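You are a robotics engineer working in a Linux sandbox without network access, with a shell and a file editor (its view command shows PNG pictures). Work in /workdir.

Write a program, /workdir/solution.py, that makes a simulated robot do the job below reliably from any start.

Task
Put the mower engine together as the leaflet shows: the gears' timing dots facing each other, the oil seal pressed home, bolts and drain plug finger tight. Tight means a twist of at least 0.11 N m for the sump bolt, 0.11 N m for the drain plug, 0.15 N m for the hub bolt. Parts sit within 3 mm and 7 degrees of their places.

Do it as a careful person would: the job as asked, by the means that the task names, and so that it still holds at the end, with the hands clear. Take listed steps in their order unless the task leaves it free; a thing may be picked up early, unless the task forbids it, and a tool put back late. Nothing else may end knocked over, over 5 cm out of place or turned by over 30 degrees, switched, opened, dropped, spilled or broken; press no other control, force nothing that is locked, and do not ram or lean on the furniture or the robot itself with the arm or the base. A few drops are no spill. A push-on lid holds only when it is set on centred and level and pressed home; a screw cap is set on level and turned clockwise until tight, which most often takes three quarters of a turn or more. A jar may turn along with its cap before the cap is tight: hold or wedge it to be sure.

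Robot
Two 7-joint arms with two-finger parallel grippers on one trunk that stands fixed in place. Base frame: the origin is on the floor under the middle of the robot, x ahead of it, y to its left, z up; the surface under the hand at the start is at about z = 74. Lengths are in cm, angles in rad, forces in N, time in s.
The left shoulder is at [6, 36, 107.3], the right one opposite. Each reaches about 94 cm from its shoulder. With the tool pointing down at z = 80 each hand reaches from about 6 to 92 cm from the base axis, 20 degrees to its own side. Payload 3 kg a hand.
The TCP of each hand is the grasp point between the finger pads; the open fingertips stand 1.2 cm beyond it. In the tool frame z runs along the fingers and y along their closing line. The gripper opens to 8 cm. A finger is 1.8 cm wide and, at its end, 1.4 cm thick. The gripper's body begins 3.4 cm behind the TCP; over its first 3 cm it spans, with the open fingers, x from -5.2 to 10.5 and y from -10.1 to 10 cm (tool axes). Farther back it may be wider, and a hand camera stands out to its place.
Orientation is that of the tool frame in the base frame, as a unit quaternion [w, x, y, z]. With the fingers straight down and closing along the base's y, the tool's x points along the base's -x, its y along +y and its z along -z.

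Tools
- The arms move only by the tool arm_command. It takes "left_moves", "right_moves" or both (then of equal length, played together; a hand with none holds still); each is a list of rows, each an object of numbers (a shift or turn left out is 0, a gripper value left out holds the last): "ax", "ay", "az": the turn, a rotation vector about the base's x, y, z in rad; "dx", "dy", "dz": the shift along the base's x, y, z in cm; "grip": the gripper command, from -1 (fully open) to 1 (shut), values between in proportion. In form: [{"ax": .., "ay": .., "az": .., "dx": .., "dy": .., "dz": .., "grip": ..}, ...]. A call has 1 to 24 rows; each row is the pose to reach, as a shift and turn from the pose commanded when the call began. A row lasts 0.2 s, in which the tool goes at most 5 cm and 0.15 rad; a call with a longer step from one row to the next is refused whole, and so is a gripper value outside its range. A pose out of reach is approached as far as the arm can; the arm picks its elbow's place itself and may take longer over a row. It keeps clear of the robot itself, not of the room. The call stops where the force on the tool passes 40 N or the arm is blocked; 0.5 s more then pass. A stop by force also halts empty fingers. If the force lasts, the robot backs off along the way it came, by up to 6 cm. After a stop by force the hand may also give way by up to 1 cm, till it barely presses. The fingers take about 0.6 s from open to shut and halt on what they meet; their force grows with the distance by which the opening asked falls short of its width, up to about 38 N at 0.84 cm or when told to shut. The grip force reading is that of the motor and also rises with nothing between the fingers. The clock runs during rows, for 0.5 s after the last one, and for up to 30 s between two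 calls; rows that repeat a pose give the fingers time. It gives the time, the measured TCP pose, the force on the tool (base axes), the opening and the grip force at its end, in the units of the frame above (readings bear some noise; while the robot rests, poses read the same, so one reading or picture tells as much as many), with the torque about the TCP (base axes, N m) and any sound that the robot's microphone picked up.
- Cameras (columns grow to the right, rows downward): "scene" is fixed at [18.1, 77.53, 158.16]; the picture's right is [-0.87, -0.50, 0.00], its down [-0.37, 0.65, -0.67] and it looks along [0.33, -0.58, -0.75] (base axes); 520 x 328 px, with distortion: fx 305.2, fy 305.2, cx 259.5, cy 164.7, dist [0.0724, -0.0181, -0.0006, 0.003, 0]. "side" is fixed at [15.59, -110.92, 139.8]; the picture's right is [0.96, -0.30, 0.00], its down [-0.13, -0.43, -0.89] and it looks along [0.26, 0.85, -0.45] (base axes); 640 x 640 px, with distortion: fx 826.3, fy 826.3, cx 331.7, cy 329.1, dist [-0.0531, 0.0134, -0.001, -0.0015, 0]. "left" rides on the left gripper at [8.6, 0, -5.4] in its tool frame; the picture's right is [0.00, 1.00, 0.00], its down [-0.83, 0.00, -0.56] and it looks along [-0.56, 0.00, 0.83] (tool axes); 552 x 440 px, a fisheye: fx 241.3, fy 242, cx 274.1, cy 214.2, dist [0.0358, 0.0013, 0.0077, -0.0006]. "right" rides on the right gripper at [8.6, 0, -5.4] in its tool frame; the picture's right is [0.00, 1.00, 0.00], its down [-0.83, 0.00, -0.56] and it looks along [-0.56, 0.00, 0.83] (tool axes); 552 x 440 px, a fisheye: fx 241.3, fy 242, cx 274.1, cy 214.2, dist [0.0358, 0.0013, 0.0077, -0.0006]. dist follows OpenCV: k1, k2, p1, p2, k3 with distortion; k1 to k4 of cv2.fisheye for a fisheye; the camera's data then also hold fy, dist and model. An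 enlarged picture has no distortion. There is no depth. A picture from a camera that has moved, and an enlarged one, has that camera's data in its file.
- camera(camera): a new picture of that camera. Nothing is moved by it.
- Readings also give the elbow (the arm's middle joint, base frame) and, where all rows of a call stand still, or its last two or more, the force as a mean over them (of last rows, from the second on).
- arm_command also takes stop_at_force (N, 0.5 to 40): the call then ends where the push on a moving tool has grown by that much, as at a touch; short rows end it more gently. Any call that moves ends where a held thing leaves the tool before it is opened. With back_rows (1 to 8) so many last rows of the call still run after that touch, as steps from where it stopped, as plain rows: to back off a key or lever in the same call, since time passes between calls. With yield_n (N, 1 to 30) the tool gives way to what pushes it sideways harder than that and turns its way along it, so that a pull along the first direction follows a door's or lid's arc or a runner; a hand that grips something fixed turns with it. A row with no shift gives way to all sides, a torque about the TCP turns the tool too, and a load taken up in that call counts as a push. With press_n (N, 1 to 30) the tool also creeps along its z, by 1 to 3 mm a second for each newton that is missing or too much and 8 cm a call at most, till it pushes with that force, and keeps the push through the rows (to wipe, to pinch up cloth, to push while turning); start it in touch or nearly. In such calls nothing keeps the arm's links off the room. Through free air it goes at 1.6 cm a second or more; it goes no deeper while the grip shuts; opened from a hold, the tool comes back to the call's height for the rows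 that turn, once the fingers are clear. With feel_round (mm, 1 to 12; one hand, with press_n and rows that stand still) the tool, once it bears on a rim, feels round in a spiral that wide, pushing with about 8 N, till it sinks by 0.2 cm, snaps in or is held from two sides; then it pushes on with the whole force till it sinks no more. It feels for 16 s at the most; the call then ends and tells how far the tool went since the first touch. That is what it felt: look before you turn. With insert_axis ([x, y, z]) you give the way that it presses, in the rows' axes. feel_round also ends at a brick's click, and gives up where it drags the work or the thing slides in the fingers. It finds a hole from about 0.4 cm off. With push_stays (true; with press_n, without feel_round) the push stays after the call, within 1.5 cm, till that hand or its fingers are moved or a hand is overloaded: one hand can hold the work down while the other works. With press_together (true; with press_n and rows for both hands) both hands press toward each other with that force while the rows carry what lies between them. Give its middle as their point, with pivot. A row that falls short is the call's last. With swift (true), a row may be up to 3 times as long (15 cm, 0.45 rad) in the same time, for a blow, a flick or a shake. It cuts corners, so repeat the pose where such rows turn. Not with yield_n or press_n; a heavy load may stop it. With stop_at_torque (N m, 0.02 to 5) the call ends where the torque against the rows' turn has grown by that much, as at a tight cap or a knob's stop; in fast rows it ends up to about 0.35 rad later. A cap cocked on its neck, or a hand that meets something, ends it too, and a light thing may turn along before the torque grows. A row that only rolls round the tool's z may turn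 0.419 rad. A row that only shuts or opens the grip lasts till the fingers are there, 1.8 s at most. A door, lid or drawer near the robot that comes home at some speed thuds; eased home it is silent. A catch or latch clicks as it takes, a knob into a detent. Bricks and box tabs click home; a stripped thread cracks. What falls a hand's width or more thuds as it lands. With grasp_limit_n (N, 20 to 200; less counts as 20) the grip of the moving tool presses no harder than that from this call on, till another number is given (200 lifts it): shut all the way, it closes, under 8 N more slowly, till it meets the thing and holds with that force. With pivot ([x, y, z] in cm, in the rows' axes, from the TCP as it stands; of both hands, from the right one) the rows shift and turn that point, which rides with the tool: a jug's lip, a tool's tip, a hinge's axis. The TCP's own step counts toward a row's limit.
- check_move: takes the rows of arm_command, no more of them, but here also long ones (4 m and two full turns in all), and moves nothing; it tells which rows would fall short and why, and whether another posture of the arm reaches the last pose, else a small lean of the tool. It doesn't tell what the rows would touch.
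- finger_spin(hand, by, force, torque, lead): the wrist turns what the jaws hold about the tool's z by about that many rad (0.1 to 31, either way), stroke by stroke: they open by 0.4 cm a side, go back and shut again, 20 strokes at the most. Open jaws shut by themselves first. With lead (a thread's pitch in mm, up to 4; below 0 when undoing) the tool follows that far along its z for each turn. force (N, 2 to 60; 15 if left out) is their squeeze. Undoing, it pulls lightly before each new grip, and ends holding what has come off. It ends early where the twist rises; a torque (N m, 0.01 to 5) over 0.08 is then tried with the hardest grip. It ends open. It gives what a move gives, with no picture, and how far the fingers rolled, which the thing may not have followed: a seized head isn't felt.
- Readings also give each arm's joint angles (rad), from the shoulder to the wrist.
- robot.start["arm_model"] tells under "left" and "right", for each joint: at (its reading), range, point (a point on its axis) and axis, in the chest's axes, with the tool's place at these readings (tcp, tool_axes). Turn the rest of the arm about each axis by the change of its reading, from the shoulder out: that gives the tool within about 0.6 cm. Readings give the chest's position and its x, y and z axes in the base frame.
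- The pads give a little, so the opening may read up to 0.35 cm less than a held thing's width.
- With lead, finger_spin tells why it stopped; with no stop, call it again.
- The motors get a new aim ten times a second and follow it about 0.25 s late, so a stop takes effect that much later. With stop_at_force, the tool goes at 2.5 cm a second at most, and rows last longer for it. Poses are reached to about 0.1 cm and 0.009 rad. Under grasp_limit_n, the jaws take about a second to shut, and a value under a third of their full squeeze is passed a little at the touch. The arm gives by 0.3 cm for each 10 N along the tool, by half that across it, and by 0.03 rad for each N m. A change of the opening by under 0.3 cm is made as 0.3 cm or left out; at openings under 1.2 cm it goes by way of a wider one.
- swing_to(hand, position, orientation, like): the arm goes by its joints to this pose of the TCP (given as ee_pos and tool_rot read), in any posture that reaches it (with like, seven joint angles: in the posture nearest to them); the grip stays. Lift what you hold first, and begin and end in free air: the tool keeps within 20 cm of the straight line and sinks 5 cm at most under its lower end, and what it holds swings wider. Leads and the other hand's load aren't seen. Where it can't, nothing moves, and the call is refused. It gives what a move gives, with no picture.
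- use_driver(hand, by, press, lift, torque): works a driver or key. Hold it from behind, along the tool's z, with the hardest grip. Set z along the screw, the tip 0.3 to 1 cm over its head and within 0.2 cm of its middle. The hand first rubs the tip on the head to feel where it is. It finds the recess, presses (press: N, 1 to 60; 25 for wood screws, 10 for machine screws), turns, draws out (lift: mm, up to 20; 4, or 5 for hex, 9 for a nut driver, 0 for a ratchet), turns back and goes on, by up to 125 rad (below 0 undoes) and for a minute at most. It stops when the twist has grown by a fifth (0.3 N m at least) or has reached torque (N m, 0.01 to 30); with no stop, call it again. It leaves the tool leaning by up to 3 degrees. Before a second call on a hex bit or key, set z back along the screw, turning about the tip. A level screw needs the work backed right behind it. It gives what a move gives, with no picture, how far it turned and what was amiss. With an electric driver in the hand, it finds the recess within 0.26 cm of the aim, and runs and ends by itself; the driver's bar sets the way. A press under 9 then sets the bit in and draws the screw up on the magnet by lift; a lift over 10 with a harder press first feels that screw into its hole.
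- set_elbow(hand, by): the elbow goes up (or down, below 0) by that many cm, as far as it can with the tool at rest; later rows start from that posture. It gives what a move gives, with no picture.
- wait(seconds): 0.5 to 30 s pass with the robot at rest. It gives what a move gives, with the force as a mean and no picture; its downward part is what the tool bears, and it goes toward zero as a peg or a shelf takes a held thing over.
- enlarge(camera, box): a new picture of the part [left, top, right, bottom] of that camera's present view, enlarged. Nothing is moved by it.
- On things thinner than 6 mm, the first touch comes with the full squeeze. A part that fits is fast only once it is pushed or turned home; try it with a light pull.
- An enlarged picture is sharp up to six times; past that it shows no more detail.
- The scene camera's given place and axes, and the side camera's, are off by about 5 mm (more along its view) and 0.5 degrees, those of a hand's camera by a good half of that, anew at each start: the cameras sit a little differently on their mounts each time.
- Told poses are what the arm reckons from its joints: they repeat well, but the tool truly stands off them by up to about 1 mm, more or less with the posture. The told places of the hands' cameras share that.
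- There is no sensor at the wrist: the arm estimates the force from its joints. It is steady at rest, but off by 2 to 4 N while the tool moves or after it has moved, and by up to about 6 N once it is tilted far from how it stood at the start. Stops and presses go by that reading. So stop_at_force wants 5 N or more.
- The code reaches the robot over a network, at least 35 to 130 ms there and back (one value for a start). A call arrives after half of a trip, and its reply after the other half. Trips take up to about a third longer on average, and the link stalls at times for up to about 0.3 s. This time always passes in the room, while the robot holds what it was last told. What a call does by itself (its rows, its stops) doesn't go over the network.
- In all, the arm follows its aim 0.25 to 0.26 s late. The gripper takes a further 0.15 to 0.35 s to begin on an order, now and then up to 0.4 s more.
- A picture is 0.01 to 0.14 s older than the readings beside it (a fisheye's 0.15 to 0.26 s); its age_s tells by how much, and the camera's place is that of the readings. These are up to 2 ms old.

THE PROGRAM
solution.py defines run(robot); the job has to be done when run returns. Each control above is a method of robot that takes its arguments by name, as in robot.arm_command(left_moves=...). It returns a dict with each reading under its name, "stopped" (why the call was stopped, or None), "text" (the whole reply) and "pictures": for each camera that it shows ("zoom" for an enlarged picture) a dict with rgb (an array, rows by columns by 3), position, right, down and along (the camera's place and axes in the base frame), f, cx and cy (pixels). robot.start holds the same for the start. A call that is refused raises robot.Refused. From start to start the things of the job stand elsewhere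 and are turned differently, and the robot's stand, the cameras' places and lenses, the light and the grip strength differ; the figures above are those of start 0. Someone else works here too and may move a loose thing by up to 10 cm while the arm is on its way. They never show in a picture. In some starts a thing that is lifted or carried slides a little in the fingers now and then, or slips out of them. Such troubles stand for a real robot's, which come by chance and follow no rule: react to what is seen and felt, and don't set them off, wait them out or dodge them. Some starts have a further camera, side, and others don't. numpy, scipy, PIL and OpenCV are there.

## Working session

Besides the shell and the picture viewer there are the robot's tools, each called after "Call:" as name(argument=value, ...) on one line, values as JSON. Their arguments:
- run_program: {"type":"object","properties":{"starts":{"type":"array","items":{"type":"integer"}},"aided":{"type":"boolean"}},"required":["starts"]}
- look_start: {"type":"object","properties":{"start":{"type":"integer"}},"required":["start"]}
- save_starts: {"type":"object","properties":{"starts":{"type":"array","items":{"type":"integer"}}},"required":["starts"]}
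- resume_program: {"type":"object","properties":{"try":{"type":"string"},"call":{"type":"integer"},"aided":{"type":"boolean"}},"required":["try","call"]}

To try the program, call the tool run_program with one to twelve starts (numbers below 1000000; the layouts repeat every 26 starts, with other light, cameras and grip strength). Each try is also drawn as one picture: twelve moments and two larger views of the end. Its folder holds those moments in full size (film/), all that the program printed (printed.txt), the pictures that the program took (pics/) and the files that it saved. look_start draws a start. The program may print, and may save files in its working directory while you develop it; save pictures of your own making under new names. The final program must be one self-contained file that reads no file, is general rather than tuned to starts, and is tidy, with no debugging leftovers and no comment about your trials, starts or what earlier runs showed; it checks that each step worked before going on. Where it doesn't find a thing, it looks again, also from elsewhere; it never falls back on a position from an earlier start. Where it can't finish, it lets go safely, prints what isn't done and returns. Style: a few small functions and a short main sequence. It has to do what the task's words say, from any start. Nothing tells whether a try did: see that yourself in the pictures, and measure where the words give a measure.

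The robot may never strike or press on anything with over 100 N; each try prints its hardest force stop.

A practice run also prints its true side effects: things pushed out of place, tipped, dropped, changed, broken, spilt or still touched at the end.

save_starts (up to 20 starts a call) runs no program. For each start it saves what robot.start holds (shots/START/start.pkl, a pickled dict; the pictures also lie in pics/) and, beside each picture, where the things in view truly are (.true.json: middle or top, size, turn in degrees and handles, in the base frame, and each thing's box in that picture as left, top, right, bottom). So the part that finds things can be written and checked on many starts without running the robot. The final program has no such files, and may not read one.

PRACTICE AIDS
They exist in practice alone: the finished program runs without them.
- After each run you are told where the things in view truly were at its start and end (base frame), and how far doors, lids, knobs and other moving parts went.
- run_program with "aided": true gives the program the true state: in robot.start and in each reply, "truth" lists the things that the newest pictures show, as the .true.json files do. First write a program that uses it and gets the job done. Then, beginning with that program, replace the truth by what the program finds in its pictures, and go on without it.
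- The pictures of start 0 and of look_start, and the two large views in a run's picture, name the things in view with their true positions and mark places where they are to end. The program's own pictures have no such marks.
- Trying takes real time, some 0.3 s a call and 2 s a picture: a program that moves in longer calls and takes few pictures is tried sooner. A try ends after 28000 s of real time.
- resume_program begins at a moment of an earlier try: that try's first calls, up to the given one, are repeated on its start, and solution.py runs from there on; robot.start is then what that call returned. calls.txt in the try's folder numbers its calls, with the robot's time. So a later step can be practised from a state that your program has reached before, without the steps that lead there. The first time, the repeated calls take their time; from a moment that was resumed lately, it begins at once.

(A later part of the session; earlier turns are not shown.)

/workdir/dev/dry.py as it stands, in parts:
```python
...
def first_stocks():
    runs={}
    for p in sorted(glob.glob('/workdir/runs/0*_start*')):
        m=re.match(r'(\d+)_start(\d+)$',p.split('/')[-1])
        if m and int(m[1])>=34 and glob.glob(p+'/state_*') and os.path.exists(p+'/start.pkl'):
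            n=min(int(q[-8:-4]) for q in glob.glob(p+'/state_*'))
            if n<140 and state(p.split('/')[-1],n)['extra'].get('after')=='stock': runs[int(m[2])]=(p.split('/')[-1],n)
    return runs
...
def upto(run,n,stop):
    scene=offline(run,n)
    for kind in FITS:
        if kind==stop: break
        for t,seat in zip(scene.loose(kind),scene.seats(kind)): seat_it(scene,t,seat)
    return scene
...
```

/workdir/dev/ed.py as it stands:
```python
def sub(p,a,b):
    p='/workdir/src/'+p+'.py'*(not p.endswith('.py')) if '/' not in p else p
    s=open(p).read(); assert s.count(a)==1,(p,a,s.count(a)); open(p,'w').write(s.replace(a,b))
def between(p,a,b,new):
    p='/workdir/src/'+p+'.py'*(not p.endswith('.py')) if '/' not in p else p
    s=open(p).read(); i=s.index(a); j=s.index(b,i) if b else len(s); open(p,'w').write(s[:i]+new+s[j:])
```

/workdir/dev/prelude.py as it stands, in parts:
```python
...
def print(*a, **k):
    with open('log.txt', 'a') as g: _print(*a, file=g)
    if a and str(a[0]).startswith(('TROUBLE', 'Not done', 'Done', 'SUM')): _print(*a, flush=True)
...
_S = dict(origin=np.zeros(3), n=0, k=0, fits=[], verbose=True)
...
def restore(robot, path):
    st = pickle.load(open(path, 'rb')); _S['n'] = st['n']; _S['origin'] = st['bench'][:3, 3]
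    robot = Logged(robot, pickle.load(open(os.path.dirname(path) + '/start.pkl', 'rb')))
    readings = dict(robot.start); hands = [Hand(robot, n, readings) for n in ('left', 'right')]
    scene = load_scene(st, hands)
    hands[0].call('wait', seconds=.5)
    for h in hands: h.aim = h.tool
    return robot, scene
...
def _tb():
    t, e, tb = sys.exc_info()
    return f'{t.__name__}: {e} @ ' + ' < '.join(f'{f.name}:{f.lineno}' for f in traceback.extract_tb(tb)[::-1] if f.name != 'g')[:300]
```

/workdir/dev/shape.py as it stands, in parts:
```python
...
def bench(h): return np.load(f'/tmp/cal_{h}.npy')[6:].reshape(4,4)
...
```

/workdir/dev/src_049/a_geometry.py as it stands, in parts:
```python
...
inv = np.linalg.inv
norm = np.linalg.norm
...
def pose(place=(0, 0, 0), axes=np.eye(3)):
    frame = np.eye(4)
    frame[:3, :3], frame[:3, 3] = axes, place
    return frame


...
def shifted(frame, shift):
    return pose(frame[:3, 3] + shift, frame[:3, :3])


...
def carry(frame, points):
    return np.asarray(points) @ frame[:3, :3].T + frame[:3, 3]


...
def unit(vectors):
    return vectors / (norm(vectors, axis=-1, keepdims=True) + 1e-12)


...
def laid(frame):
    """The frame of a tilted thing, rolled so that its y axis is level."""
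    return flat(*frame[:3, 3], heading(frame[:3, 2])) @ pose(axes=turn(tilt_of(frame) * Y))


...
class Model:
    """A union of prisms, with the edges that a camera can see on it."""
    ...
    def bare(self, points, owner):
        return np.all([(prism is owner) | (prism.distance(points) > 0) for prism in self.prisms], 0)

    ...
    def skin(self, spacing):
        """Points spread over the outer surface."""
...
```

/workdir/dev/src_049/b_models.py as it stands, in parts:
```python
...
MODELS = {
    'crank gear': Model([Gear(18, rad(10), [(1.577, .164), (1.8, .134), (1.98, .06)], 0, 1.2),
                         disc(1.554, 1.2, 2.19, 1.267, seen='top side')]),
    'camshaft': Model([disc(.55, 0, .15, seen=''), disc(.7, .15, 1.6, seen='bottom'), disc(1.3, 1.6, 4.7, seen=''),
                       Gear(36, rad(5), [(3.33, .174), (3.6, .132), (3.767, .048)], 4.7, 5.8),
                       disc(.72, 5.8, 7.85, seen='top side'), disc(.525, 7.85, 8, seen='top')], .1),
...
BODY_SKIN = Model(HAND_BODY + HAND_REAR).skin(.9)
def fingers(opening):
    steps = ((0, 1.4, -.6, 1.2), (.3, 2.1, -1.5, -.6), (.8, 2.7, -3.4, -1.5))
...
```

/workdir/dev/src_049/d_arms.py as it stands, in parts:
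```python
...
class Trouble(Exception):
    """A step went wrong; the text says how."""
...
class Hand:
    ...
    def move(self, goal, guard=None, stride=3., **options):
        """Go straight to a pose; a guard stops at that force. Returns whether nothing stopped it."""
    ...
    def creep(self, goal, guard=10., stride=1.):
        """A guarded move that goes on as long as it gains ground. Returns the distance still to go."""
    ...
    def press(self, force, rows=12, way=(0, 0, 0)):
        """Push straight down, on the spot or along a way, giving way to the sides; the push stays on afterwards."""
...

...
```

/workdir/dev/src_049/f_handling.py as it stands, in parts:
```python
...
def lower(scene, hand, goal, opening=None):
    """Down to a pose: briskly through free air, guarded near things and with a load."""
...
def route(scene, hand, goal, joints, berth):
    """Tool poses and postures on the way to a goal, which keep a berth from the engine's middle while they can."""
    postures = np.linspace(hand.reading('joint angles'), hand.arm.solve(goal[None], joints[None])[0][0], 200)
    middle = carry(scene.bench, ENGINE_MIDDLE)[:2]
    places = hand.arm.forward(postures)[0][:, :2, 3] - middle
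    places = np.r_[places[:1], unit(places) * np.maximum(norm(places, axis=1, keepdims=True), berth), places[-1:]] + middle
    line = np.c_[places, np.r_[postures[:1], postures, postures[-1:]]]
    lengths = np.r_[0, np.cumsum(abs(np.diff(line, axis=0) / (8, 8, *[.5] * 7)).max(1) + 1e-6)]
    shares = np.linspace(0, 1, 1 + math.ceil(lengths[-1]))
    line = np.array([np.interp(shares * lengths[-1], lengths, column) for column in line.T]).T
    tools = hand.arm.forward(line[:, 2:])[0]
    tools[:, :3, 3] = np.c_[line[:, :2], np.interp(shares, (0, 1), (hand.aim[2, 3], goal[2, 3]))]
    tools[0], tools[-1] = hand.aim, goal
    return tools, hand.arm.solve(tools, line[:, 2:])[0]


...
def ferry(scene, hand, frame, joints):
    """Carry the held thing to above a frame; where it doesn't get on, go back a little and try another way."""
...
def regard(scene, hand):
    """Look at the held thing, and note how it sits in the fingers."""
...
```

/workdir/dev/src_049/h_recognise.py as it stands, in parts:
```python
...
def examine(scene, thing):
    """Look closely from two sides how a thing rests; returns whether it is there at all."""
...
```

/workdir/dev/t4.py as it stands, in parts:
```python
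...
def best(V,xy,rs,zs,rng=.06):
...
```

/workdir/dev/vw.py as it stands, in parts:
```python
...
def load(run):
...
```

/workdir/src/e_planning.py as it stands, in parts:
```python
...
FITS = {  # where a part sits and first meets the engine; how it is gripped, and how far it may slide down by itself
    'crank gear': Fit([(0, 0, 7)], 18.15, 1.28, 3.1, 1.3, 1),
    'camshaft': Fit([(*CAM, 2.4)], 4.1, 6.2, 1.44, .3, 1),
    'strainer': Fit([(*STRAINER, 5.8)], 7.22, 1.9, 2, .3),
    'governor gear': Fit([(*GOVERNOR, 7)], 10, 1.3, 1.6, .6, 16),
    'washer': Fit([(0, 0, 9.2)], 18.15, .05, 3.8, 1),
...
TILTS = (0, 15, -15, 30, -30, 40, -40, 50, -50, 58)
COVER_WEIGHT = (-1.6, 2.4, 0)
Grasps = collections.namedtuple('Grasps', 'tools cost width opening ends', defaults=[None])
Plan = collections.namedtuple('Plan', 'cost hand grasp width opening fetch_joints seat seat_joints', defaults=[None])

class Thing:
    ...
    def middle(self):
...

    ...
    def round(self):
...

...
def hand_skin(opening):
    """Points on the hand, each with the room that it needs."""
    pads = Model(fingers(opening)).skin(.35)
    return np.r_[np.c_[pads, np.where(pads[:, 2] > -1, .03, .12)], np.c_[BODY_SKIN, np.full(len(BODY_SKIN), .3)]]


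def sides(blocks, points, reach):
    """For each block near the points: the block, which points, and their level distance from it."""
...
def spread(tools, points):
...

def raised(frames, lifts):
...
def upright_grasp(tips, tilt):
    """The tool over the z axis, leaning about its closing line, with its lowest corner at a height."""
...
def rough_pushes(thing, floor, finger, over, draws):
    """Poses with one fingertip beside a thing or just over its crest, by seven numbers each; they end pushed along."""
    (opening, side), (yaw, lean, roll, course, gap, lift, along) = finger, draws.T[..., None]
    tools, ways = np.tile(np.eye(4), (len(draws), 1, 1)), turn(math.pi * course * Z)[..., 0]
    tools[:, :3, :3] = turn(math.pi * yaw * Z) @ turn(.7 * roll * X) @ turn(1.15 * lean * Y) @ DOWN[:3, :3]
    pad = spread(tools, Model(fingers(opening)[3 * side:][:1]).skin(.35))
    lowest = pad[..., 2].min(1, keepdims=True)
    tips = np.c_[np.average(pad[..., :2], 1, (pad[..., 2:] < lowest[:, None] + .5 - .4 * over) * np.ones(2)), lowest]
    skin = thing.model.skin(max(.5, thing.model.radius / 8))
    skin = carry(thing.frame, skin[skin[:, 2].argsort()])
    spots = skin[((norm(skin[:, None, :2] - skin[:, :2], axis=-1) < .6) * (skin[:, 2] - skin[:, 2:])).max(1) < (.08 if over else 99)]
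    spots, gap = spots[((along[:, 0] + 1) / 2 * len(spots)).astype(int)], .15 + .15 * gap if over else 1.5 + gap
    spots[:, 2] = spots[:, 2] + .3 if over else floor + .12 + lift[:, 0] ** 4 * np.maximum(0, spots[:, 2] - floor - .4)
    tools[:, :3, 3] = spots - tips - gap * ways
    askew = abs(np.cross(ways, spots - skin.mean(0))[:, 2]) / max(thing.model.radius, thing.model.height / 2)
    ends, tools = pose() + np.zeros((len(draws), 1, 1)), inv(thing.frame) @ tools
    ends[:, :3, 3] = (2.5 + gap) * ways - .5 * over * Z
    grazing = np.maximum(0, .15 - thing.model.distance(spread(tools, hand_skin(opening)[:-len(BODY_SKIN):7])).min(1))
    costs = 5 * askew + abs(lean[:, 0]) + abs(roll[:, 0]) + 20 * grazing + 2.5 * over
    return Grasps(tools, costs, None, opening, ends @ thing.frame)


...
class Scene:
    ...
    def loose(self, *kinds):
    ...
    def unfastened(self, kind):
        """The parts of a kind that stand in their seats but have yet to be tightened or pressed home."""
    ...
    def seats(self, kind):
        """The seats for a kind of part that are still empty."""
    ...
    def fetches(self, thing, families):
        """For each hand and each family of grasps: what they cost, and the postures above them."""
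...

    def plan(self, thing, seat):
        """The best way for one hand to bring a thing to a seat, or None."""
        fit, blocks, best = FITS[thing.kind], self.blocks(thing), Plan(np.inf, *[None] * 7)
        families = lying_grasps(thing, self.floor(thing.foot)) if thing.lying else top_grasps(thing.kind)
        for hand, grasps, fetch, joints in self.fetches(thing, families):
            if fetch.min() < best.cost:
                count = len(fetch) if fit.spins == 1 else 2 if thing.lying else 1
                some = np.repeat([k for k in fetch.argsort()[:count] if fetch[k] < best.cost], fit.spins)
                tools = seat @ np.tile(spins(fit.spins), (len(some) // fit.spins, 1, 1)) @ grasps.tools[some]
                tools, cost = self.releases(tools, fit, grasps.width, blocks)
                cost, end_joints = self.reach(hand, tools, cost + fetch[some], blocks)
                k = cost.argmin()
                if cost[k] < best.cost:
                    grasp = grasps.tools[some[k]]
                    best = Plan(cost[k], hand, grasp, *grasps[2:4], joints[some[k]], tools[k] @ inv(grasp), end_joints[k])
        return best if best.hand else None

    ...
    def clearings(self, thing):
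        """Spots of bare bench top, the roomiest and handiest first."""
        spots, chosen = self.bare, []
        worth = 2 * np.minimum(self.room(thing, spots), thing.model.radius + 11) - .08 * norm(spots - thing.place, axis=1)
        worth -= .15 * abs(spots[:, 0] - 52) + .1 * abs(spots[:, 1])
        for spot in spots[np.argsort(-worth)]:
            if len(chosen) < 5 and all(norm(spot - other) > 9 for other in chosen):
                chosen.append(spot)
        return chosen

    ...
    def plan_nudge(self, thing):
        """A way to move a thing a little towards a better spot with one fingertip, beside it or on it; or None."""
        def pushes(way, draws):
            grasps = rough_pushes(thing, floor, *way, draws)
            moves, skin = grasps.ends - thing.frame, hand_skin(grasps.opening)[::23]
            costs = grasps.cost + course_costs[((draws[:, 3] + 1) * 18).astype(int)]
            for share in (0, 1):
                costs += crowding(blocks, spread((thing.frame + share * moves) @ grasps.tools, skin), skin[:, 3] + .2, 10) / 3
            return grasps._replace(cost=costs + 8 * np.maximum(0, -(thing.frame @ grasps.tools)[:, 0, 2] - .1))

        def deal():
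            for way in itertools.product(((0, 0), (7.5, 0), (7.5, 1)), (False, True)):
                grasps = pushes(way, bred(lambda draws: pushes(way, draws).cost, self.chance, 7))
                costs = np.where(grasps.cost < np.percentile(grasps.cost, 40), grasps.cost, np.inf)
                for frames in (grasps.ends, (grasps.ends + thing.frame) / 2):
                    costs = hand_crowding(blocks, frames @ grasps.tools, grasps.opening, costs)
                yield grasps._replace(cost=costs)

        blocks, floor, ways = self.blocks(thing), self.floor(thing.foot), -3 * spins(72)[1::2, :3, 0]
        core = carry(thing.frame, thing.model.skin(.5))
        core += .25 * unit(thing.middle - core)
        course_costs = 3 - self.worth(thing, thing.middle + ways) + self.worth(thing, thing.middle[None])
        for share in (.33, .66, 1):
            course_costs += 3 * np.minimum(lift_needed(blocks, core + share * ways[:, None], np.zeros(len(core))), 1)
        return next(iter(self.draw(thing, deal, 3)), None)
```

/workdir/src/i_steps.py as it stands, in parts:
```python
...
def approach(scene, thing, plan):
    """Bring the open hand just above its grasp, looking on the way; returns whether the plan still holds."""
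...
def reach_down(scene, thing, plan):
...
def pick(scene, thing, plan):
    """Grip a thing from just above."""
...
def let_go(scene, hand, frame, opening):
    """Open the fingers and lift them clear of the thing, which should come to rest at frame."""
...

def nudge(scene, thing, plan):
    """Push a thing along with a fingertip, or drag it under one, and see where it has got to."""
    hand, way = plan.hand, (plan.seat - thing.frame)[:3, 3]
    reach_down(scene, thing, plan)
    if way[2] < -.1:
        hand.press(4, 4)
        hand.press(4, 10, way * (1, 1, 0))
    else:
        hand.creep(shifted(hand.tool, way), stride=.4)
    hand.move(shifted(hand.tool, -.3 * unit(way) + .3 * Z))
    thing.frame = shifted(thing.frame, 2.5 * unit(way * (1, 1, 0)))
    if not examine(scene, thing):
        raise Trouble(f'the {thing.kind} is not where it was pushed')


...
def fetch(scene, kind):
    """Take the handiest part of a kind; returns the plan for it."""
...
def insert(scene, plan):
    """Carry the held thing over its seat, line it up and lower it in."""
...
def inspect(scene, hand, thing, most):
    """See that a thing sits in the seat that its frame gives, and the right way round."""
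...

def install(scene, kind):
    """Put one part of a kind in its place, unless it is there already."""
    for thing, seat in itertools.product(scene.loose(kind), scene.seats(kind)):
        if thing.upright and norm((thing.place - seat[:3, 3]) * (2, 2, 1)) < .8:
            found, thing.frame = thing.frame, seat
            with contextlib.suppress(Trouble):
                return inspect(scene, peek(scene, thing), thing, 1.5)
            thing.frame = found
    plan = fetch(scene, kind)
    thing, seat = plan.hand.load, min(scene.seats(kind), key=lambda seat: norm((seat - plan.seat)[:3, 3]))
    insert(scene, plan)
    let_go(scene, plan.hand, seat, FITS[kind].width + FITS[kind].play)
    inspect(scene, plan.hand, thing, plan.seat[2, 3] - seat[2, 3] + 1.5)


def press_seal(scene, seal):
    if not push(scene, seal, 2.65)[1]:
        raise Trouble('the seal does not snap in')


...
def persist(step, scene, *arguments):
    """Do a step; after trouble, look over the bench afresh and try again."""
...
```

```bash
cd /workdir && dev/e <<'EOF'
from ed import *
sub('e_planning','''COVER_WEIGHT = (-1.6, 2.4, 0)
''','''COVER_WEIGHT = (-1.6, 2.4, 0)
PROD = 'shut on the head of a sump bolt'  # in place of an opening: the bolt serves as a thin, long finger
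''')
sub('e_planning','''    """Points on the hand, each with the room that it needs."""
''','''    """Points on the hand, each with the room that it needs."""
    if opening is PROD:
        fit = FITS['sump bolt']
        bolt = carry(inv(upright_grasp(fit.tips, 0)), MODELS['sump bolt'].skin(.35))
        return np.r_[np.c_[bolt, np.full(len(bolt), .1)], hand_skin(fit.width)]
''')
sub('e_planning','''    pad = spread(tools, Model(fingers(opening)[3 * side:][:1]).skin(.35))
''','''    hand = hand_skin(opening)[:-len(BODY_SKIN)]
    pad = spread(tools, hand[hand[:, 2] > 4] if opening is PROD else Model(fingers(opening)[3 * side:][:1]).skin(.35))
''')
sub('e_planning','''spread(tools, hand_skin(opening)[:-len(BODY_SKIN):7])).min(1))
    costs = 5 * askew + abs(lean[:, 0]) + abs(roll[:, 0]) + 20 * grazing + 2.5 * over
''','''spread(tools, hand[::7])).min(1))
    costs = 5 * askew + abs(lean[:, 0]) + abs(roll[:, 0]) + 20 * grazing + 2.5 * over + 1.5 * (opening is PROD)
''')
sub('e_planning','''            for way in itertools.product(((0, 0), (7.5, 0), (7.5, 1)), (False, True)):
''','''            for way in [*itertools.product(((0, 0), (7.5, 0), (7.5, 1)), (False, True)), *[((PROD, 0), False)] * prods]:
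''')
sub('e_planning','''        core = carry(thing.frame, thing.model.skin(.5))
        core +=''','''        core, prods = carry(thing.frame, thing.model.skin(.5)), 3 * bool(self.unfastened('sump bolt'))
        core +=''')
sub('e_planning','''    def plan(self, thing, seat):
        """The best way for one hand to bring a thing to a seat, or None."""
''','''    def plan(self, thing, seat, only=None):
        """The best way for a hand to bring a thing to a seat, or None; if only one hand may, it holds it in line."""
''')
sub('e_planning','''        for hand, grasps, fetch, joints in self.fetches(thing, families):
            if fetch.min() < best.cost:''','''        for hand, grasps, fetch, joints in self.fetches(thing, families[:1] if only else families):
            if fetch.min() < best.cost and only in (None, hand):''')
EOF
cat > dev/t_nook.py <<'EOF'
from dry import *
runs=first_stocks()
for s in [int(a) for a in sys.argv[1].split(',')]:
    scene=upto(*runs[s],'sump bolt')
    t=min(scene.loose('sump bolt'),key=lambda t:norm((t.middle-scene.bench[:3,3])[:2]-(8,0)))
    if s==59: t.frame=scene.bench@laid(pose((6.28,6.22,1.13),Rotation.align_vectors([[.969,-.238,-.064]],[[0,0,1]])[0].as_matrix()))
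    for o,seat in zip([o for o in scene.loose('sump bolt') if o is not t],scene.seats('sump bolt')): o.frame,o.seated=seat,True
    for k in range(4):
        t0=time.time(); p=scene.plan_nudge(t)
        if p:
            tool=t.frame@p.grasp
            print(s,round(p.cost,1),p.hand.name,p.opening,(p.seat-t.frame)[:3,3].round(1).tolist(),'z',tool[:3,2].round(2),'y',tool[:3,1].round(2),'tip',carry(inv(scene.bench)@tool,(0,0,5.78)).round(2),f'{time.time()-t0:.0f}s')
        else: print(s,None,f'{time.time()-t0:.0f}s')
EOF
(dev/r dev/t_nook.py 43 > /tmp/r1.txt 2>&1 &); dev/r dev/t_nook.py 59; sleep 3; cat /tmp/r1.txt
```

```text
59 9.1 left shut on the head of a sump bolt [2.9, 2.5, 0.0] z [-0.11 -0.49 -0.87] y [ 0.29  0.82 -0.5 ] tip [9.48 4.68 1.25] 30s
59 7.8 left shut on the head of a sump bolt [1.0, 3.3, 0.0] z [-0.13 -0.43 -0.89] y [ 0.36  0.82 -0.45] tip [9.1  4.46 0.87] 30s
59 8.8 left shut on the head of a sump bolt [1.2, 3.6, 0.0] z [-0.14 -0.39 -0.91] y [ 0.48  0.78 -0.41] tip [9.51 4.34 0.77] 29s
59 9.0 left shut on the head of a sump bolt [1.4, 3.3, 0.0] z [-0.19 -0.42 -0.89] y [ 0.51  0.73 -0.45] tip [8.45 4.51 1.04] 29s
43 9.3 right shut on the head of a sump bolt [-0.5, -3.1, 0.0] z [ 0.13  0.53 -0.84] y [-0.98 -0.06 -0.2 ] tip [ 2.93 -5.86  1.42] 26s
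43 8.6 right shut on the head of a sump bolt [0.2, -3.1, 0.0] z [-0.07  0.67 -0.74] y [ 0.99 -0.02 -0.1 ] tip [ 2.22 -5.83  1.55] 28s
43 8.8 right shut on the head of a sump bolt [-2.3, -2.3, 0.0] z [ 0.08  0.56 -0.82] y [ 0.99 -0.1   0.03] tip [ 1.89 -6.15  1.96] 27s
43 8.6 right shut on the head of a sump bolt [-0.3, -3.3, 0.0] z [-0.07  0.61 -0.79] y [0.99 0.14 0.02] tip [ 2.81 -5.83  1.33] 28s
```

```bash
cd /workdir && dev/e <<'EOF'
from ed import *
sub('e_planning','''    costs = 5 * askew + abs(lean[:, 0]) + abs(roll[:, 0]) + 20 * grazing + 2.5 * over + 1.5 * (opening is PROD)
''','''    skimming = 3 if over else 2 * np.clip(spots[:, 2] - thing.middle[2] + .4, 0, 1)
    costs = 5 * askew + abs(lean[:, 0]) + abs(roll[:, 0]) + 20 * grazing + skimming + (opening is PROD)
''')
sub('i_steps','''def nudge(scene, thing, plan):
    """Push a thing along with a fingertip, or drag it under one, and see where it has got to."""
    hand, way = plan.hand, (plan.seat - thing.frame)[:3, 3]
    reach_down(scene, thing, plan)
    if way[2] < -.1:
        hand.press(4, 4)
        hand.press(4, 10, way * (1, 1, 0))
    else:
        hand.creep(shifted(hand.tool, way), stride=.4)
    hand.move(shifted(hand.tool, -.3 * unit(way) + .3 * Z))
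    thing.frame = shifted(thing.frame, 2.5 * unit(way * (1, 1, 0)))
    if not examine(scene, thing):
''','''def borrow_prod(scene, thing, plan):
    """Draw a bolt that stands loose in its hole and set its tip beside a thing; returns the plan to put it back."""
    hand, loans = plan.hand, [(scene.plan(bolt, bolt.frame, plan.hand), bolt) for bolt in scene.unfastened('sump bolt')]
    loan, bolt = min(loans, key=lambda option: option[0].cost if option[0] else np.inf)
    if not loan or not approach(scene, bolt, loan) and not approach(scene, bolt, loan):
        raise Trouble('no bolt can be drawn as a prod')
    pick(scene, bolt, loan)
    frame, bolt.seated = thing.frame @ plan.grasp @ inv(loan.grasp), False
    ferry(scene, hand, raised(frame, 2), plan.fetch_joints)
    regard(scene, hand)
    lower(scene, hand, raised(frame @ hand.grasp, 2))
    regard(scene, hand)
    lower(scene, hand, frame @ hand.grasp)
    return loan


def nudge(scene, thing, plan):
    """Push a thing along with a fingertip or a prod, or drag it under a fingertip, and see where it has got to."""
    hand, way = plan.hand, (plan.seat - thing.frame)[:3, 3]
    loan = borrow_prod(scene, thing, plan) if plan.opening is PROD else reach_down(scene, thing, plan)
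    if way[2] < -.1:
        hand.press(4, 4)
        hand.press(4, 10, way * (1, 1, 0))
    else:
        hand.creep(shifted(hand.tool, way), stride=.4)
    hand.move(shifted(hand.tool, -.3 * unit(way) + .3 * Z))
    thing.frame = shifted(thing.frame, 2.5 * unit(way * (1, 1, 0)))
    if loan:
        put_in(scene, loan)
    if not examine(scene, thing):
''')
sub('i_steps','''def install(scene, kind):''','''def put_in(scene, plan):
    """Bring the held part into its seat, let it go and see that it sits there."""
    thing, fit = plan.hand.load, FITS[plan.hand.load.kind]
    seat = min(scene.seats(thing.kind), key=lambda seat: norm((seat - plan.seat)[:3, 3]))
    insert(scene, plan)
    let_go(scene, plan.hand, seat, fit.width + fit.play)
    inspect(scene, plan.hand, thing, plan.seat[2, 3] - seat[2, 3] + 1.5)


def install(scene, kind):''')
between('i_steps','''    plan = fetch(scene, kind)
    thing, seat''','''

def press_seal''','''    put_in(scene, fetch(scene, kind))
''')
sub('f_handling','''    places = np.r_[places[:1], unit(places) * np.maximum(norm(places, axis=1, keepdims=True), berth), places[-1:]] + middle
''','''    skirting = unit(places) * np.maximum(norm(places, axis=1, keepdims=True), berth) + middle
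    skirting = np.clip(skirting, scene.bare.min(0)[:2] + 1, scene.bare.max(0)[:2] - 1)
    places = np.r_[places[:1] + middle, skirting, places[-1:] + middle]
''')
sub('f_handling','''    """Tool poses and postures on the way to a goal, which keep a berth from the engine's middle while they can."""''','''    """Tool poses and postures on the way to a goal, well inside the bench's edges and a berth from the engine's middle."""''')
sub('e_planning','''        worth -= .15 * abs(spots[:, 0] - 52) + .1 * abs(spots[:, 1])
''','''        worth -= .15 * abs(spots[:, 0] - 52) + .1 * abs(spots[:, 1]) + .8 * np.maximum(0, spots[:, 0].min() + 6 - spots[:, 0])
''')
EOF
cat dev/z1.py; cat dev/build.py; cat dev/prelude.py | head -150; ls runs/049_start59/state_* | tr '\n' ' '
```

```text
def run(robot):
    robot, scene = restore(robot, '/workdir/runs/040_start0/state_0908.pkl'); _S['aided'] = True
    try:
        scene.task = 'seal'
        install(scene, 'seal')
        seal = [t for t in scene.things if t.kind == 'seal'][0]
        press_seal(scene, seal)
        for kind in ('pulley', 'hub', 'hub bolt'): assemble(scene, kind)
    except Exception: print('TROUBLE', _tb())
    print('SUM', _S['n'])
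"""build.py [experiment.py ...]: solution.py = src (+ prelude + experiment files)"""
import sys,glob
s=''.join(open(f).read() for f in sorted(glob.glob('/workdir/src/[a-z]_*.py')))
if len(sys.argv)>1: s+=open('/workdir/dev/prelude.py').read()+''.join('\n'+open('/workdir/dev/'+f).read() for f in sys.argv[1:])
compile(s,'solution.py','exec'); open('/workdir/solution.py','w').write(s); print(len(s.split('\n')),'lines')


# ===================================================================================== DEV ONLY
import pickle, time, os, sys, traceback
_print = print
def print(*a, **k):
    with open('log.txt', 'a') as g: _print(*a, file=g)
    if a and str(a[0]).startswith(('TROUBLE', 'Not done', 'Done', 'SUM')): _print(*a, flush=True)
np.set_printoptions(precision=3, suppress=True, linewidth=200)
def _show(T): return f'{T[:3,3]-_S["origin"]} yaw {np.degrees(heading(T[:3,0])):.1f} axis {T[:3,2]}'
_S = dict(origin=np.zeros(3), n=0, k=0, fits=[], verbose=True)
class Logged:
    def __init__(s, robot, start=None):
        s._r, s.Refused, s.start = robot, robot.Refused, start or robot.start
    def __getattr__(s, name):
        f = getattr(s._r, name)
        def call(**kw):
            w0 = time.time()
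            try: r = f(**kw)
            except s.Refused as e:
                print('   REFUSED', name, {k: v for k, v in kw.items() if not k.endswith('moves')}, e); raise
            _S['n'] += 1; _S['last'] = r if 't' in r else _S.get('last', {})
            if name in ('enlarge', 'camera'):
                if r.get('truth'):
                    with open('truth.pkl', 'ab') as g: pickle.dump((_S['n'], r['truth']), g)
                for p in r['pictures'].values(): p['call'] = _S['n']
                return r
            h = kw.get('hand') or ('left' if 'left_moves' in kw else 'right')
            notes = [l for l in r['text'].split('\n') if not l.startswith(('left_', 'right_', 't:', 'chest', 'stops so')) and 'joints allow' not in l]
            if name == 'check_move': print('   check', notes); return r
            if _S['verbose'] or notes:
                R = Rotation.from_quat(np.roll(r[h + '_tool_rot'], -1)).as_matrix()
                rows = kw.get(h + '_moves'); opt = {k: v for k, v in kw.items() if not k.endswith('moves') and k not in ('hand', 'position', 'orientation', 'like')}
                ask = '' if not rows else f'{len(rows)}x' + str([round(rows[-1].get(k, 0), 2) for k in ('dx', 'dy', 'dz', 'ax', 'ay', 'az')]) + (f' g{4-4*rows[-1]["grip"]:.1f}' if 'grip' in rows[-1] else '')
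                jd = f' dq {np.abs(np.array(kw["like"])-r[h+"_joint angles"]).max():.2f} q {r[h+"_joint angles"]}' if 'like' in kw else ''
                print(f'   {_S["n"]} t{r["t"]:.0f} {name[:5]} {h[0]} {ask} {opt or ""} -> {np.round(np.array(r[h+"_ee_pos"])-_S["origin"],2).tolist()} side {np.degrees(heading(R[:,0])):.0f} tilt {np.degrees(np.arccos(min(1,-R[2,2]))):.1f} F{r[h+"_wrist_force"]} M{r[h+"_ft_torque"]} o{r[h+"_opening"]} g{r[h+"_grasp_force"]}{jd} w{time.time()-w0:.0f}', *[n[:260] for n in notes])
            return r
        return call
def _name(model):
    return next((k for k, m in MODELS.items() if m is model), 'case' if model is CASE else 'other')
def _overlay(view, model, T, screens):
    im = np.ascontiguousarray((255 * (view.rgb / 255.) ** .7).astype('u1'))
    P, n = view.model_edges(model, T, screens)
    if len(P):
        px = view.pixels(P); sc = view.scale(T[:3, 3]); off, ok = view.match(px, n, max(2, .05 * sc))
        for u, o, f in zip(px, off, ok):
            cv2.circle(im, (int(u[0] * 16), int(u[1] * 16)), 14, (0, 255, 0) if f and abs(o) < max(1, .025 * sc) else (255, 0, 255), -1, cv2.LINE_AA, 4)
    return im
_refine = refine
def refine(model, views, frame, slack, reach=.3, screens=(), *a, **k):
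    T, share = _refine(model, views, frame, slack, reach, screens, *a, **k)
    if _S.get('quiet'): return T, share
    _S['k'] += 1; tag = f'fit_{_S["n"]:04d}_{_S["k"]:03d}_{_name(model).replace(" ", "")}'
    print(f'  {tag} share {share:.2f} at {_show(T)} moved {T[:3,3]-frame[:3,3]} turned {np.degrees(rotation_between(frame,T))}')
    cv2.imwrite(tag + '.jpg', _overlay(views[-1], model, T, screens)[..., ::-1], [1, 85])
    return T, share
_look = Hand.look
def _logged_look(s, *a, **k):
    v = _look(s, *a, **k)
    with open('views.pkl', 'ab') as f: pickle.dump(dict(call=_S['n'], hand=s.name, tool=s.tool, opening=s.opening, mount=s.mount.copy(), lens={k: x for k, x in v.lens.items() if k != 'rgb'}), f)
    return v
Hand.look = _logged_look
def truth(robot, *names):
    r = robot.camera(camera='scene')
    seen = {(t['name'], tuple(t['centre'])): t for t in (r.get('truth') or [])}
    print('  TRUTH', [(t['name'], np.round(np.array(t['centre']) - _S['origin'], 2).tolist(), t['yaw'] + 90, t['tilt']) for t in seen.values() if any(n in t['name'] for n in names)])
def checkpoint(scene, **extra):
    things = [(t.kind, t.frame, t.seated, None if t.kind != 'obstacle' else [(p.circles, p.low, p.high) for p in t.model.prisms]) for t in scene.things]
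    pickle.dump(dict(n=_S['n'], bench=scene.bench, bare=scene.bare, things=things, mounts=[h.mount for h in scene.hands], fast=[t.fast for t in scene.things], task=scene.task, extra=extra), open(f'state_{_S["n"]:04d}.pkl', 'wb'))
    print('CHECKPOINT', _S['n'], extra)
def load_scene(st, hands):
    for h, m in zip(hands, st['mounts']): h.mount = m
    scene = Scene(hands); scene.place_engine(st['bench']); scene.bare = st.get('bare')
    for kind, frame, seated, prisms in st['things'][2:]:
        t = Thing(kind, frame, LEAFLET if kind == 'leaflet' else prisms and Model([Prism(*p, seen='') for p in prisms])); t.seated = seated; scene.things.append(t)
    for t, f in zip(scene.things, st.get('fast', [])): t.fast = f
    return scene
def restore(robot, path):
    st = pickle.load(open(path, 'rb')); _S['n'] = st['n']; _S['origin'] = st['bench'][:3, 3]
    robot = Logged(robot, pickle.load(open(os.path.dirname(path) + '/start.pkl', 'rb')))
    readings = dict(robot.start); hands = [Hand(robot, n, readings) for n in ('left', 'right')]
    scene = load_scene(st, hands)
    hands[0].call('wait', seconds=.5)
    for h in hands: h.aim = h.tool
    return robot, scene
def _arg(a): return f'{a.kind}@{np.round(a.middle - _S["origin"], 1).tolist()}' + ('' if a.upright else f'/{np.degrees(tilt_of(a.frame)):.0f}') if isinstance(a, Thing) else a if isinstance(a, str) else f'{a.hand.name} cost {a.cost:.1f} w{a.width} o{a.opening} to {np.round(a.seat[:3,3]-_S["origin"],1).tolist()}/{np.degrees(tilt_of(a.seat)):.0f}' if isinstance(a, Plan) else f'{a:.2f}' if isinstance(a, float) else ''
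def _trace(name, after=None):
    f = globals()[name]
    def g(scene, *a, **k):
        print('>>', name, _S['n'], f't{_S.get("last", {}).get("t", 0):.0f}', *map(_arg, a)); r = f(scene, *a, **k)
        if after: after(scene, r, *a)
        return r
    globals()[name] = g
def _done(scene, r, *a):
    truth(scene.hands[0].robot, '' if not a else (a[0] if isinstance(a[0], str) else a[0].kind).split()[0]) if _S.get('aided') else 0
    checkpoint(scene, after=list(map(_arg, a)))
def _stock(scene, r, *a):
    print('STOCK', [_arg(t) for t in scene.things[2:] if not t.seated and t.kind != 'obstacle'], sum(t.kind == 'obstacle' for t in scene.things)); checkpoint(scene, after='stock')
_trace('install', _done); _trace('tighten', lambda scene, r, t: (setattr(t, 'fast', True), _done(scene, r, t))); _trace('press_seal', lambda scene, r, t: (setattr(t, 'fast', True), _done(scene, r, t))); _trace('take_stock', _stock)
_trace('gauge', lambda scene, r, hand, thing, *a: print(f'GAUGE {thing.kind} {r[0][2,3]-thing.place[2]:.2f} z {r[0][2,3]-scene.level:.2f} share {r[1]:.2f}'))
_trace('approach', lambda scene, r, *a: r or print('REPLAN'))
for _n in ('pick', 'insert', 'shift', 'nudge', 'set_down', 'push', 'withdraw', 'reseat_dowel'): _trace(_n)
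_twist = Hand.twist
def _tw(s, *a):
    r = _twist(s, *a); print(f'TWIST {r:.2f}'); return r
Hand.twist = _tw
_place = Scene.place_engine
def _p(s, b): _S['origin'] = b[:3, 3]; print('BENCH', b[:3, 3], np.degrees(heading(b[:3, 0]))); _place(s, b)
Scene.place_engine = _p
def _quietly(f):
    def g(*a, **k):
        q = _S.get('quiet'); _S['quiet'] = True
        try: return f(*a, **k)
        finally: _S['quiet'] = q
    return g
Survey.find = _quietly(Survey.find); calibrate = _quietly(calibrate); find_case = _quietly(find_case)
_halo = halo
def halo(*a):
    _S['halo'] = r = _halo(*a); return r
_confirm = Survey.confirm
def _c(s, thing, *a):
    _S['quiet'] = False; r = _confirm(s, thing, *a); _S['quiet'] = True; print('CONFIRM', _arg(thing) + 'L' * thing.lying, r, f'halo {_S.get("halo", 0):.2f}'); return r
Survey.confirm = _c
_identify = _quietly(identify)
def identify(scene, thing, views):
    lead = _arg(thing); r = _identify(scene, thing, views); _S['k'] += 1
    print('EXAMINE', _S['n'], lead, '->', _arg(thing), f'score {r:.2f} halo {_S["halo"]:.2f}', 'buried' * bool(buried(scene, thing)))
    for j, v in enumerate(views): cv2.imwrite(f'fit_{_S["n"]:04d}_{_S["k"]:03d}{j}_id{thing.kind.replace(" ", "")}.jpg', _overlay(v, thing.model, thing.frame, scene.screens(thing))[..., ::-1], [1, 85])
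    return r
_leads = Survey.leads
def _l(s, kind):
    r = _leads(s, kind); print('LEADS', kind, 'trail', np.round(s.scene.trail - _S['origin'], 1), [np.round(p - _S['origin']).astype(int).tolist() for p in r[:8]]); return r
Survey.leads = _l
_withdraw = withdraw
def withdraw(scene):
    _withdraw(scene)
    if _S.get('aided') and scene.task: truth(scene.hands[0].robot, scene.task.split()[0])
_run = run
def begin(robot):
    pickle.dump({k: v for k, v in robot.start.items()} | {'pictures': {k: v for k, v in robot.start['pictures'].items() if k in ('left', 'right')}}, open('start.pkl', 'wb'))
    _S['aided'] = bool(robot.start.get('truth'))
    return Logged(robot)
def run(robot):
    try: _run(begin(robot))
    except Exception: print('TROUBLE crash', _tb())
    print('SUM', f't{_S["last"]["t"]:.0f}', _S['n'], 'calls', f'cpu {time.process_time():.0f}', [l.strip()[9:] for l in open('log.txt') if l.startswith('Trouble')])
def _tb():
    t, e, tb = sys.exc_info()
    return f'{t.__name__}: {e} @ ' + ' < '.join(f'{f.name}:{f.lineno}' for f in traceback.extract_tb(tb)[::-1] if f.name != 'g')[:300]
runs/049_start59/state_0083.pkl runs/049_start59/state_0148.pkl runs/049_start59/state_0178.pkl runs/049_start59/state_0210.pkl runs/049_start59/state_0237.pkl runs/049_start59/state_0264.pkl runs/049_start59/state_0345.pkl runs/049_start59/state_0373.pkl runs/049_start59/state_0420.pkl runs/049_start59/state_0516.pkl runs/049_start59/state_0729.pkl runs/049_start59/state_0808.pkl runs/049_start59/state_0836.pkl runs/049_start59/state_0867.pkl runs/049_start59/state_0892.pkl runs/049_start59/state_0982.pkl runs/049_start59/state_1008.pkl runs/049_start59/state_1067.pkl runs/049_start59/state_1111.pkl runs/049_start59/state_1154.pkl runs/049_start59/state_1196.pkl runs/049_start59/state_1239.pkl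 runs/049_start59/state_1281.pkl runs/049_start59/state_1348.pkl runs/049_start59/state_1390.pkl runs/049_start59/state_1454.pkl runs/049_start59/state_1510.pkl 
```

```bash
cd /workdir && dev/e <<'EOF'
from ed import *
sub('i_steps','''    if not loan or not approach(scene, bolt, loan) and not approach(scene, bolt, loan):''','''    if not (loan and any(approach(scene, bolt, loan) for _ in range(2))):''')
EOF
cat > dev/z1.py <<'EOF'
def run(robot):
    robot, scene = restore(robot, '/workdir/runs/049_start59/state_0083.pkl')
    try:
        scene.task = 'cover'; persist(advance, scene, 'cover')
        scene.task = 'sump bolt'
        while scene.seats('sump bolt'): persist(advance, scene, 'sump bolt')
    except Exception: print('TROUBLE', _tb())
    print('SUM', _S['n'], [l.strip()[9:] for l in open('log.txt') if l.startswith('Trouble')])
EOF
python3 dev/build.py z1.py; sed -n 510,545p runs/049_start59/log.txt | grep -v "swing\|fit_" | sed -E 's/ M\[[^]]*\]//; s/ q \[[^]]*\]//' | cut -c1-230;  sed -n 621,700p runs/049_start59/log.txt | grep  -E "press_n|>>|EXAM" | sed -E 's/ M\[[^]]*\]//; s/ q \[[^]]*\]//' | cut -c1-230
```

```text
2533 lines
>> nudge 430 t942 dowel@[-0.3, -6.9, 1.8] right cost 4.8 wNone o7.5 to [1.2, -8.7, 0.1]/0
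   431 t943 arm_c r 2x[0.0, 0.0, 0.0, 0.0, 0.0, 0.0] g7.5  -> [4.65, -7.56, 10.12] side 103 tilt 56.1 F[-0.1, 0.3, 1.9] o7.46 g0.1 w1
   432 t946 arm_c r 12x[0.02, -0.0, -4.69, 0.0, 0.0, 0.0] {'stop_at_force': 10.0} -> [4.66, -7.51, 5.37] side 103 tilt 56.0 F[-1.5, 2.6, 1.3] o7.46 g0.1 w1
   433 t947 arm_c r 4x[0.0, 0.0, 0.0, 0.0, 0.0, 0.0] {'press_n': 4, 'yield_n': 2, 'insert_axis': [0, 0, -1]} -> [4.66, -7.54, 5.15] side 103 tilt 56.0 F[-0.5, 1.4, 1.8] o7.46 g0.1 w1
   434 t950 arm_c r 10x[1.51, -1.84, -0.0, 0.0, 0.0, 0.0] {'press_n': 4, 'yield_n': 10, 'insert_axis': [0, 0, -1]} -> [6.17, -9.42, 4.54] side 103 tilt 56.1 F[-0.2, 1.7, -0.3] o7.46 g0.1 w1
   435 t951 arm_c r 3x[-0.19, 0.23, 0.37, 0.0, 0.0, 0.0]  -> [5.95, -9.13, 4.87] side 103 tilt 56.0 F[-0.6, 0.5, 0.8] o7.46 g0.1 w1
   436 t954 arm_c r 12x[0.0, 0.0, 29.12, 0.0, 0.0, 0.0]  -> [5.93, -9.13, 34.06] side 103 tilt 56.0 F[1.2, -0.4, 0.9] o7.46 g0.1 w1
   438 t958 arm_c r 5x[0.0, 0.0, -7.0, 0.0, 0.0, 0.0] g8.0  -> [-1.75, -3.59, 26.98] side 120 tilt 15.0 F[1.3, 1.9, -1.0] o7.97 g0.0 w1
   440 t960 arm_c r 6x[0.0, 0.0, 7.0, 0.0, 0.0, 0.0]  -> [-1.7, -3.62, 34.01] side 120 tilt 14.9 F[1.1, -0.3, -0.4] o7.97 g0.0 w1
   442 t962 arm_c r 5x[0.0, 0.0, -7.0, 0.0, 0.0, 0.0] g8.0  -> [-1.78, -26.12, 27.01] side 120 tilt 14.9 F[-0.1, 0.9, 2.3] o7.97 g0.0 w1
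EXAMINE 443 dowel@[1.3, -8.8, 1.8] -> dowel@[-0.3, -6.8, 1.8] score 0.91 halo 0.00 
>> approach 443 t962 dowel@[-0.3, -6.8, 1.8] right cost 4.9 wNone o7.5 to [1.2, -8.8, 0.1]/0
   444 t980 arm_c r 6x[0.0, 0.0, 6.99, 0.0, 0.0, 0.0]  -> [-1.75, -26.11, 34.01] side 120 tilt 14.9 F[0.2, 1.5, 0.8] o7.97 g0.1 w6
   446 t982 arm_c r 2x[0.0, 0.0, 0.0, 0.0, 0.0, 0.0] g8.0  -> [4.49, -7.21, 34.01] side 102 tilt 53.0 F[-1.4, -0.2, 1.7] o7.97 g0.1 w0
   448 t984 arm_c r 7x[0.01, 0.0, -17.69, 0.0, 0.0, 0.0]  -> [4.5, -7.25, 16.29] side 102 tilt 52.9 F[-0.3, 1.2, -0.9] o7.97 g0.0 w1
   450 t986 arm_c r 4x[-0.01, -0.04, -4.25, 0.0, 0.0, 0.0]  -> [4.49, -7.24, 12.08] side 102 tilt 52.9 F[-1.1, -0.4, 0.9] o7.97 g0.0 w1
   451 t988 arm_c r 4x[0.0, 0.0, -1.74, 0.0, 0.0, 0.0] {'stop_at_force': 10.0} -> [4.52, -7.25, 10.36] side 102 tilt 52.9 F[-0.1, 1.9, -1.0] o7.97 g0.2 w1
>> nudge 452 t988 dowel@[-0.3, -6.9, 1.9] right cost 4.9 wNone o7.5 to [1.2, -8.8, 0.1]/0
   453 t989 arm_c r 2x[0.0, 0.0, 0.0, 0.0, 0.0, 0.0] g7.5  -> [4.51, -7.25, 10.35] side 102 tilt 53.5 F[-0.3, 0.4, -1.3] o7.46 g0.1 w1
   454 t992 arm_c r 12x[0.0, 0.01, -4.93, 0.0, 0.0, 0.0] {'stop_at_force': 10.0} -> [4.51, -7.23, 5.39] side 102 tilt 53.5 F[-0.1, 0.5, 2.9] o7.46 g0.0 w1
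   455 t993 arm_c r 4x[0.0, 0.0, 0.0, 0.0, 0.0, 0.0] {'press_n': 4, 'yield_n': 2, 'insert_axis': [0, 0, -1]} -> [4.5, -7.25, 5.29] side 102 tilt 53.5 F[-1.2, 1.8, 2.2] o7.46 g0.0 w1
   456 t996 arm_c r 10x[1.52, -1.96, -0.0, 0.0, 0.0, 0.0] {'press_n': 4, 'yield_n': 10, 'insert_axis': [0, 0, -1]} -> [5.99, -9.23, 4.49] side 102 tilt 53.5 F[0.2, 0.7, 0.8] o7.46 g0.0 w1
   457 t997 arm_c r 3x[-0.18, 0.23, 0.37, 0.0, 0.0, 0.0]  -> [5.85, -8.95, 4.9] side 102 tilt 53.5 F[-0.9, 1.4, 1.3] o7.46 g0.1 w0
   458 t1000 arm_c r 12x[0.0, 0.0, 29.08, 0.0, 0.0, 0.0]  -> [5.85, -8.97, 34.01] side 102 tilt 53.4 F[-0.4, 0.2, 1.2] o7.46 g0.1 w1
   460 t1004 arm_c r 5x[0.0, 0.0, -7.0, 0.0, 0.0, 0.0] g8.0  -> [-5.78, -12.35, 26.99] side 150 tilt 15.1 F[-0.9, 0.6, -1.0] o7.97 g0.1 w1
   462 t1006 arm_c r 6x[0.0, 0.0, 7.01, 0.0, 0.0, 0.0]  -> [-5.74, -12.36, 33.97] side 150 tilt 14.9 F[1.8, 2.9, -0.7] o7.97 g0.0 w1
   464 t1009 arm_c r 5x[3.61, 1.16, -7.0, 0.0, 0.0, 0.0] g8.0  -> [12.09, -5.15, 26.99] side 120 tilt 0.3 F[0.0, 1.0, -0.8] o7.97 g0.1 w1
EXAMINE 465 dowel@[1.2, -8.9, 1.9] -> dowel@[0.3, -7.4, 1.1]/90 score 0.37 halo 0.01 
Trouble: the dowel is not where it was pushed.
>> nudge 529 t1185 dowel@[-0.3, -6.9, 1.8] right cost 7.5 wNone o7.5 to [0.8, -8.8, 0.1]/0
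   532 t1190 arm_c r 4x[0.0, 0.0, 0.0, 0.0, 0.0, 0.0] {'press_n': 4, 'yield_n': 2, 'insert_axis': [0, 0, -1]} -> [4.53, -7.88, 5.46] side 106 tilt 57.6 F[-1.3, 1.3, 2.0] o7.46 g0.0 w1
   533 t1193 arm_c r 10x[1.04, -1.95, -0.0, 0.0, 0.0, 0.0] {'press_n': 4, 'yield_n': 10, 'insert_axis': [0, 0, -1]} -> [5.53, -9.87, 4.97] side 106 tilt 57.5 F[0.0, 0.6, 1.2] o7.46 g0.0 w1
EXAMINE 542 dowel@[0.9, -9.1, 1.8] -> dowel@[-0.3, -6.8, 1.8] score 0.91 halo 0.00 
>> approach 542 t1207 dowel@[-0.3, -6.8, 1.8] right cost 6.4 wNone o7.5 to [1.3, -8.9, 0.1]/0
>> nudge 551 t1235 dowel@[-0.3, -6.9, 1.8] right cost 6.4 wNone o7.5 to [1.3, -8.9, 0.1]/0
   554 t1241 arm_c r 4x[0.0, 0.0, 0.0, 0.0, 0.0, 0.0] {'press_n': 4, 'yield_n': 2, 'insert_axis': [0, 0, -1]} -> [4.52, -7.73, 5.26] side 102 tilt 56.6 F[0.5, 0.8, 1.7] o7.46 g0.1 w1
   555 t1244 arm_c r 10x[1.56, -2.03, -0.0, 0.0, 0.0, 0.0] {'press_n': 4, 'yield_n': 10, 'insert_axis': [0, 0, -1]} -> [6.08, -9.77, 4.36] side 102 tilt 56.6 F[0.7, 1.7, 0.0] o7.46 g0.0 w1
EXAMINE 564 dowel@[1.2, -8.9, 1.8] -> dowel@[2.9, -7.4, 0.2]/89 score 0.61 halo 0.00 
>> approach 564 t1257 dowel@[2.9, -7.4, 0.2]/89 right cost 11.8 wNone o7.5 to [3.3, -11.1, -0.3]/89
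>> nudge 573 t1285 dowel@[2.9, -7.4, 0.2]/89 right cost 11.8 wNone o7.5 to [3.3, -11.1, -0.3]/89
   576 t1290 arm_c r 4x[0.0, 0.0, 0.0, 0.0, 0.0, 0.0] {'press_n': 4, 'yield_n': 2, 'insert_axis': [0, 0, -1]} -> [-1.3, -9.69, 2.1] side 108 tilt 28.3 F[0.5, 2.3, 0.3] o7.46 g0.1 w1
   577 t1293 arm_c r 10x[0.4, -2.47, -0.0, 0.0, 0.0, 0.0] {'press_n': 4, 'yield_n': 10, 'insert_axis': [0, 0, -1]} -> [-0.89, -11.97, 1.46] side 108 tilt 28.6 F[-1.3, 6.1, 4.4] o7.46 g0.0 w1
EXAMINE 586 dowel@[3.3, -9.9, 0.2]/89 -> dowel@[-0.3, -6.8, 1.8] score 0.90 halo 0.00 
>> approach 586 t1306 dowel@[-0.3, -6.8, 1.8] right cost 6.8 wNone o7.5 to [0.5, -9.3, 0.1]/0
>> nudge 595 t1334 dowel@[-0.3, -6.9, 1.8] right cost 6.8 wNone o7.5 to [0.5, -9.3, 0.1]/0
   598 t1340 arm_c r 4x[0.0, 0.0, 0.0, 0.0, 0.0, 0.0] {'press_n': 4, 'yield_n': 2, 'insert_axis': [0, 0, -1]} -> [4.48, -7.33, 5.0] side 100 tilt 49.4 F[0.3, 1.0, 4.8] o7.46 g0.4 w1
   599 t1342 arm_c r 10x[0.76, -2.42, -0.0, 0.0, 0.0, 0.0] {'press_n': 4, 'yield_n': 10, 'insert_axis': [0, 0, -1]} -> [5.25, -9.78, 4.24] side 100 tilt 49.4 F[1.4, 0.0, 1.4] o7.46 g0.0 w2
```

Call:
resume_program(try="049_start59", call=83)

```text
start 59: the program ran to its end; ended at 1345 s after 440 calls; force stops 0; side effects: none; picture: runs/050_start59/film.png
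truly, at the start (base frame, cm): crank gear middle [69.2, 42.7, 75.1], turned -166.0 degrees; camshaft middle [70.2, 8.3, 78.0], turned 116.0 degrees; governor gear middle [53.0, 4.8, 75.1], turned -78.0 degrees; governor spool middle [82.4, 2.2, 74.7], turned 71.0 degrees; oil strainer middle [50.1, -53.2, 75.5], turned 59.0 degrees; thrust washer middle [54.5, -28.5, 75.5], turned -90.0 degrees; dowel pin middle [67.7, -14.0, 75.8], turned -24.0 degrees; dowel pin middle [53.9, -21.3, 75.2], turned -16.0 degrees; sump gasket middle [76.1, -33.8, 75.3], turned -90.0 degrees; sump cover middle [64.2, 26.0, 76.6], turned 86.0 degrees; drive pulley middle [91.2, 27.5, 74.9], turned 114.0 degrees; drive hub middle [81.3, 8.0, 75.6], turned 175.0 degrees; oil seal middle [83.9, -20.5, 74.4], turned -171.0 degrees; sump bolt middle [76.8, -1.7, 75.0], turned -6.0 degrees; sump bolt middle [53.9, -3.1, 74.7], turned -112.0 degrees; sump bolt middle [86.3, -27.4, 74.7], turned 136.0 degrees
truly, at the end (base frame, cm): crank gear middle [69.2, 42.7, 75.1], turned -166.0 degrees; camshaft middle [70.2, 8.3, 78.0], turned 116.0 degrees; governor gear middle [53.0, 4.8, 75.1], turned -78.0 degrees; governor spool middle [82.4, 2.2, 74.7], turned 71.0 degrees; oil strainer middle [50.1, -53.2, 75.5], turned 59.0 degrees; thrust washer middle [54.5, -28.5, 75.5], turned -90.0 degrees; dowel pin middle [67.7, -14.0, 75.8], turned -24.0 degrees; dowel pin middle [53.9, -21.3, 75.2], turned -16.0 degrees; sump gasket middle [76.1, -33.8, 75.3], turned -90.0 degrees; sump cover middle [66.4, -4.8, 84.6], turned -90.0 degrees; drive pulley middle [91.2, 27.5, 74.9], turned 114.0 degrees; drive hub middle [77.3, 15.0, 75.6], turned 175.0 degrees; oil seal middle [83.9, -20.5,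 74.4], turned -171.0 degrees; sump bolt middle [61.7, 0.7, 84.3], turned -29.0 degrees; sump bolt middle [60.0, -12.1, 84.3], turned 172.0 degrees; sump bolt middle [72.5, 1.8, 84.3], turned 19.0 degrees
SUM 523 ['the hand met something on its way down.', 'the hand met something on its way down.']
```

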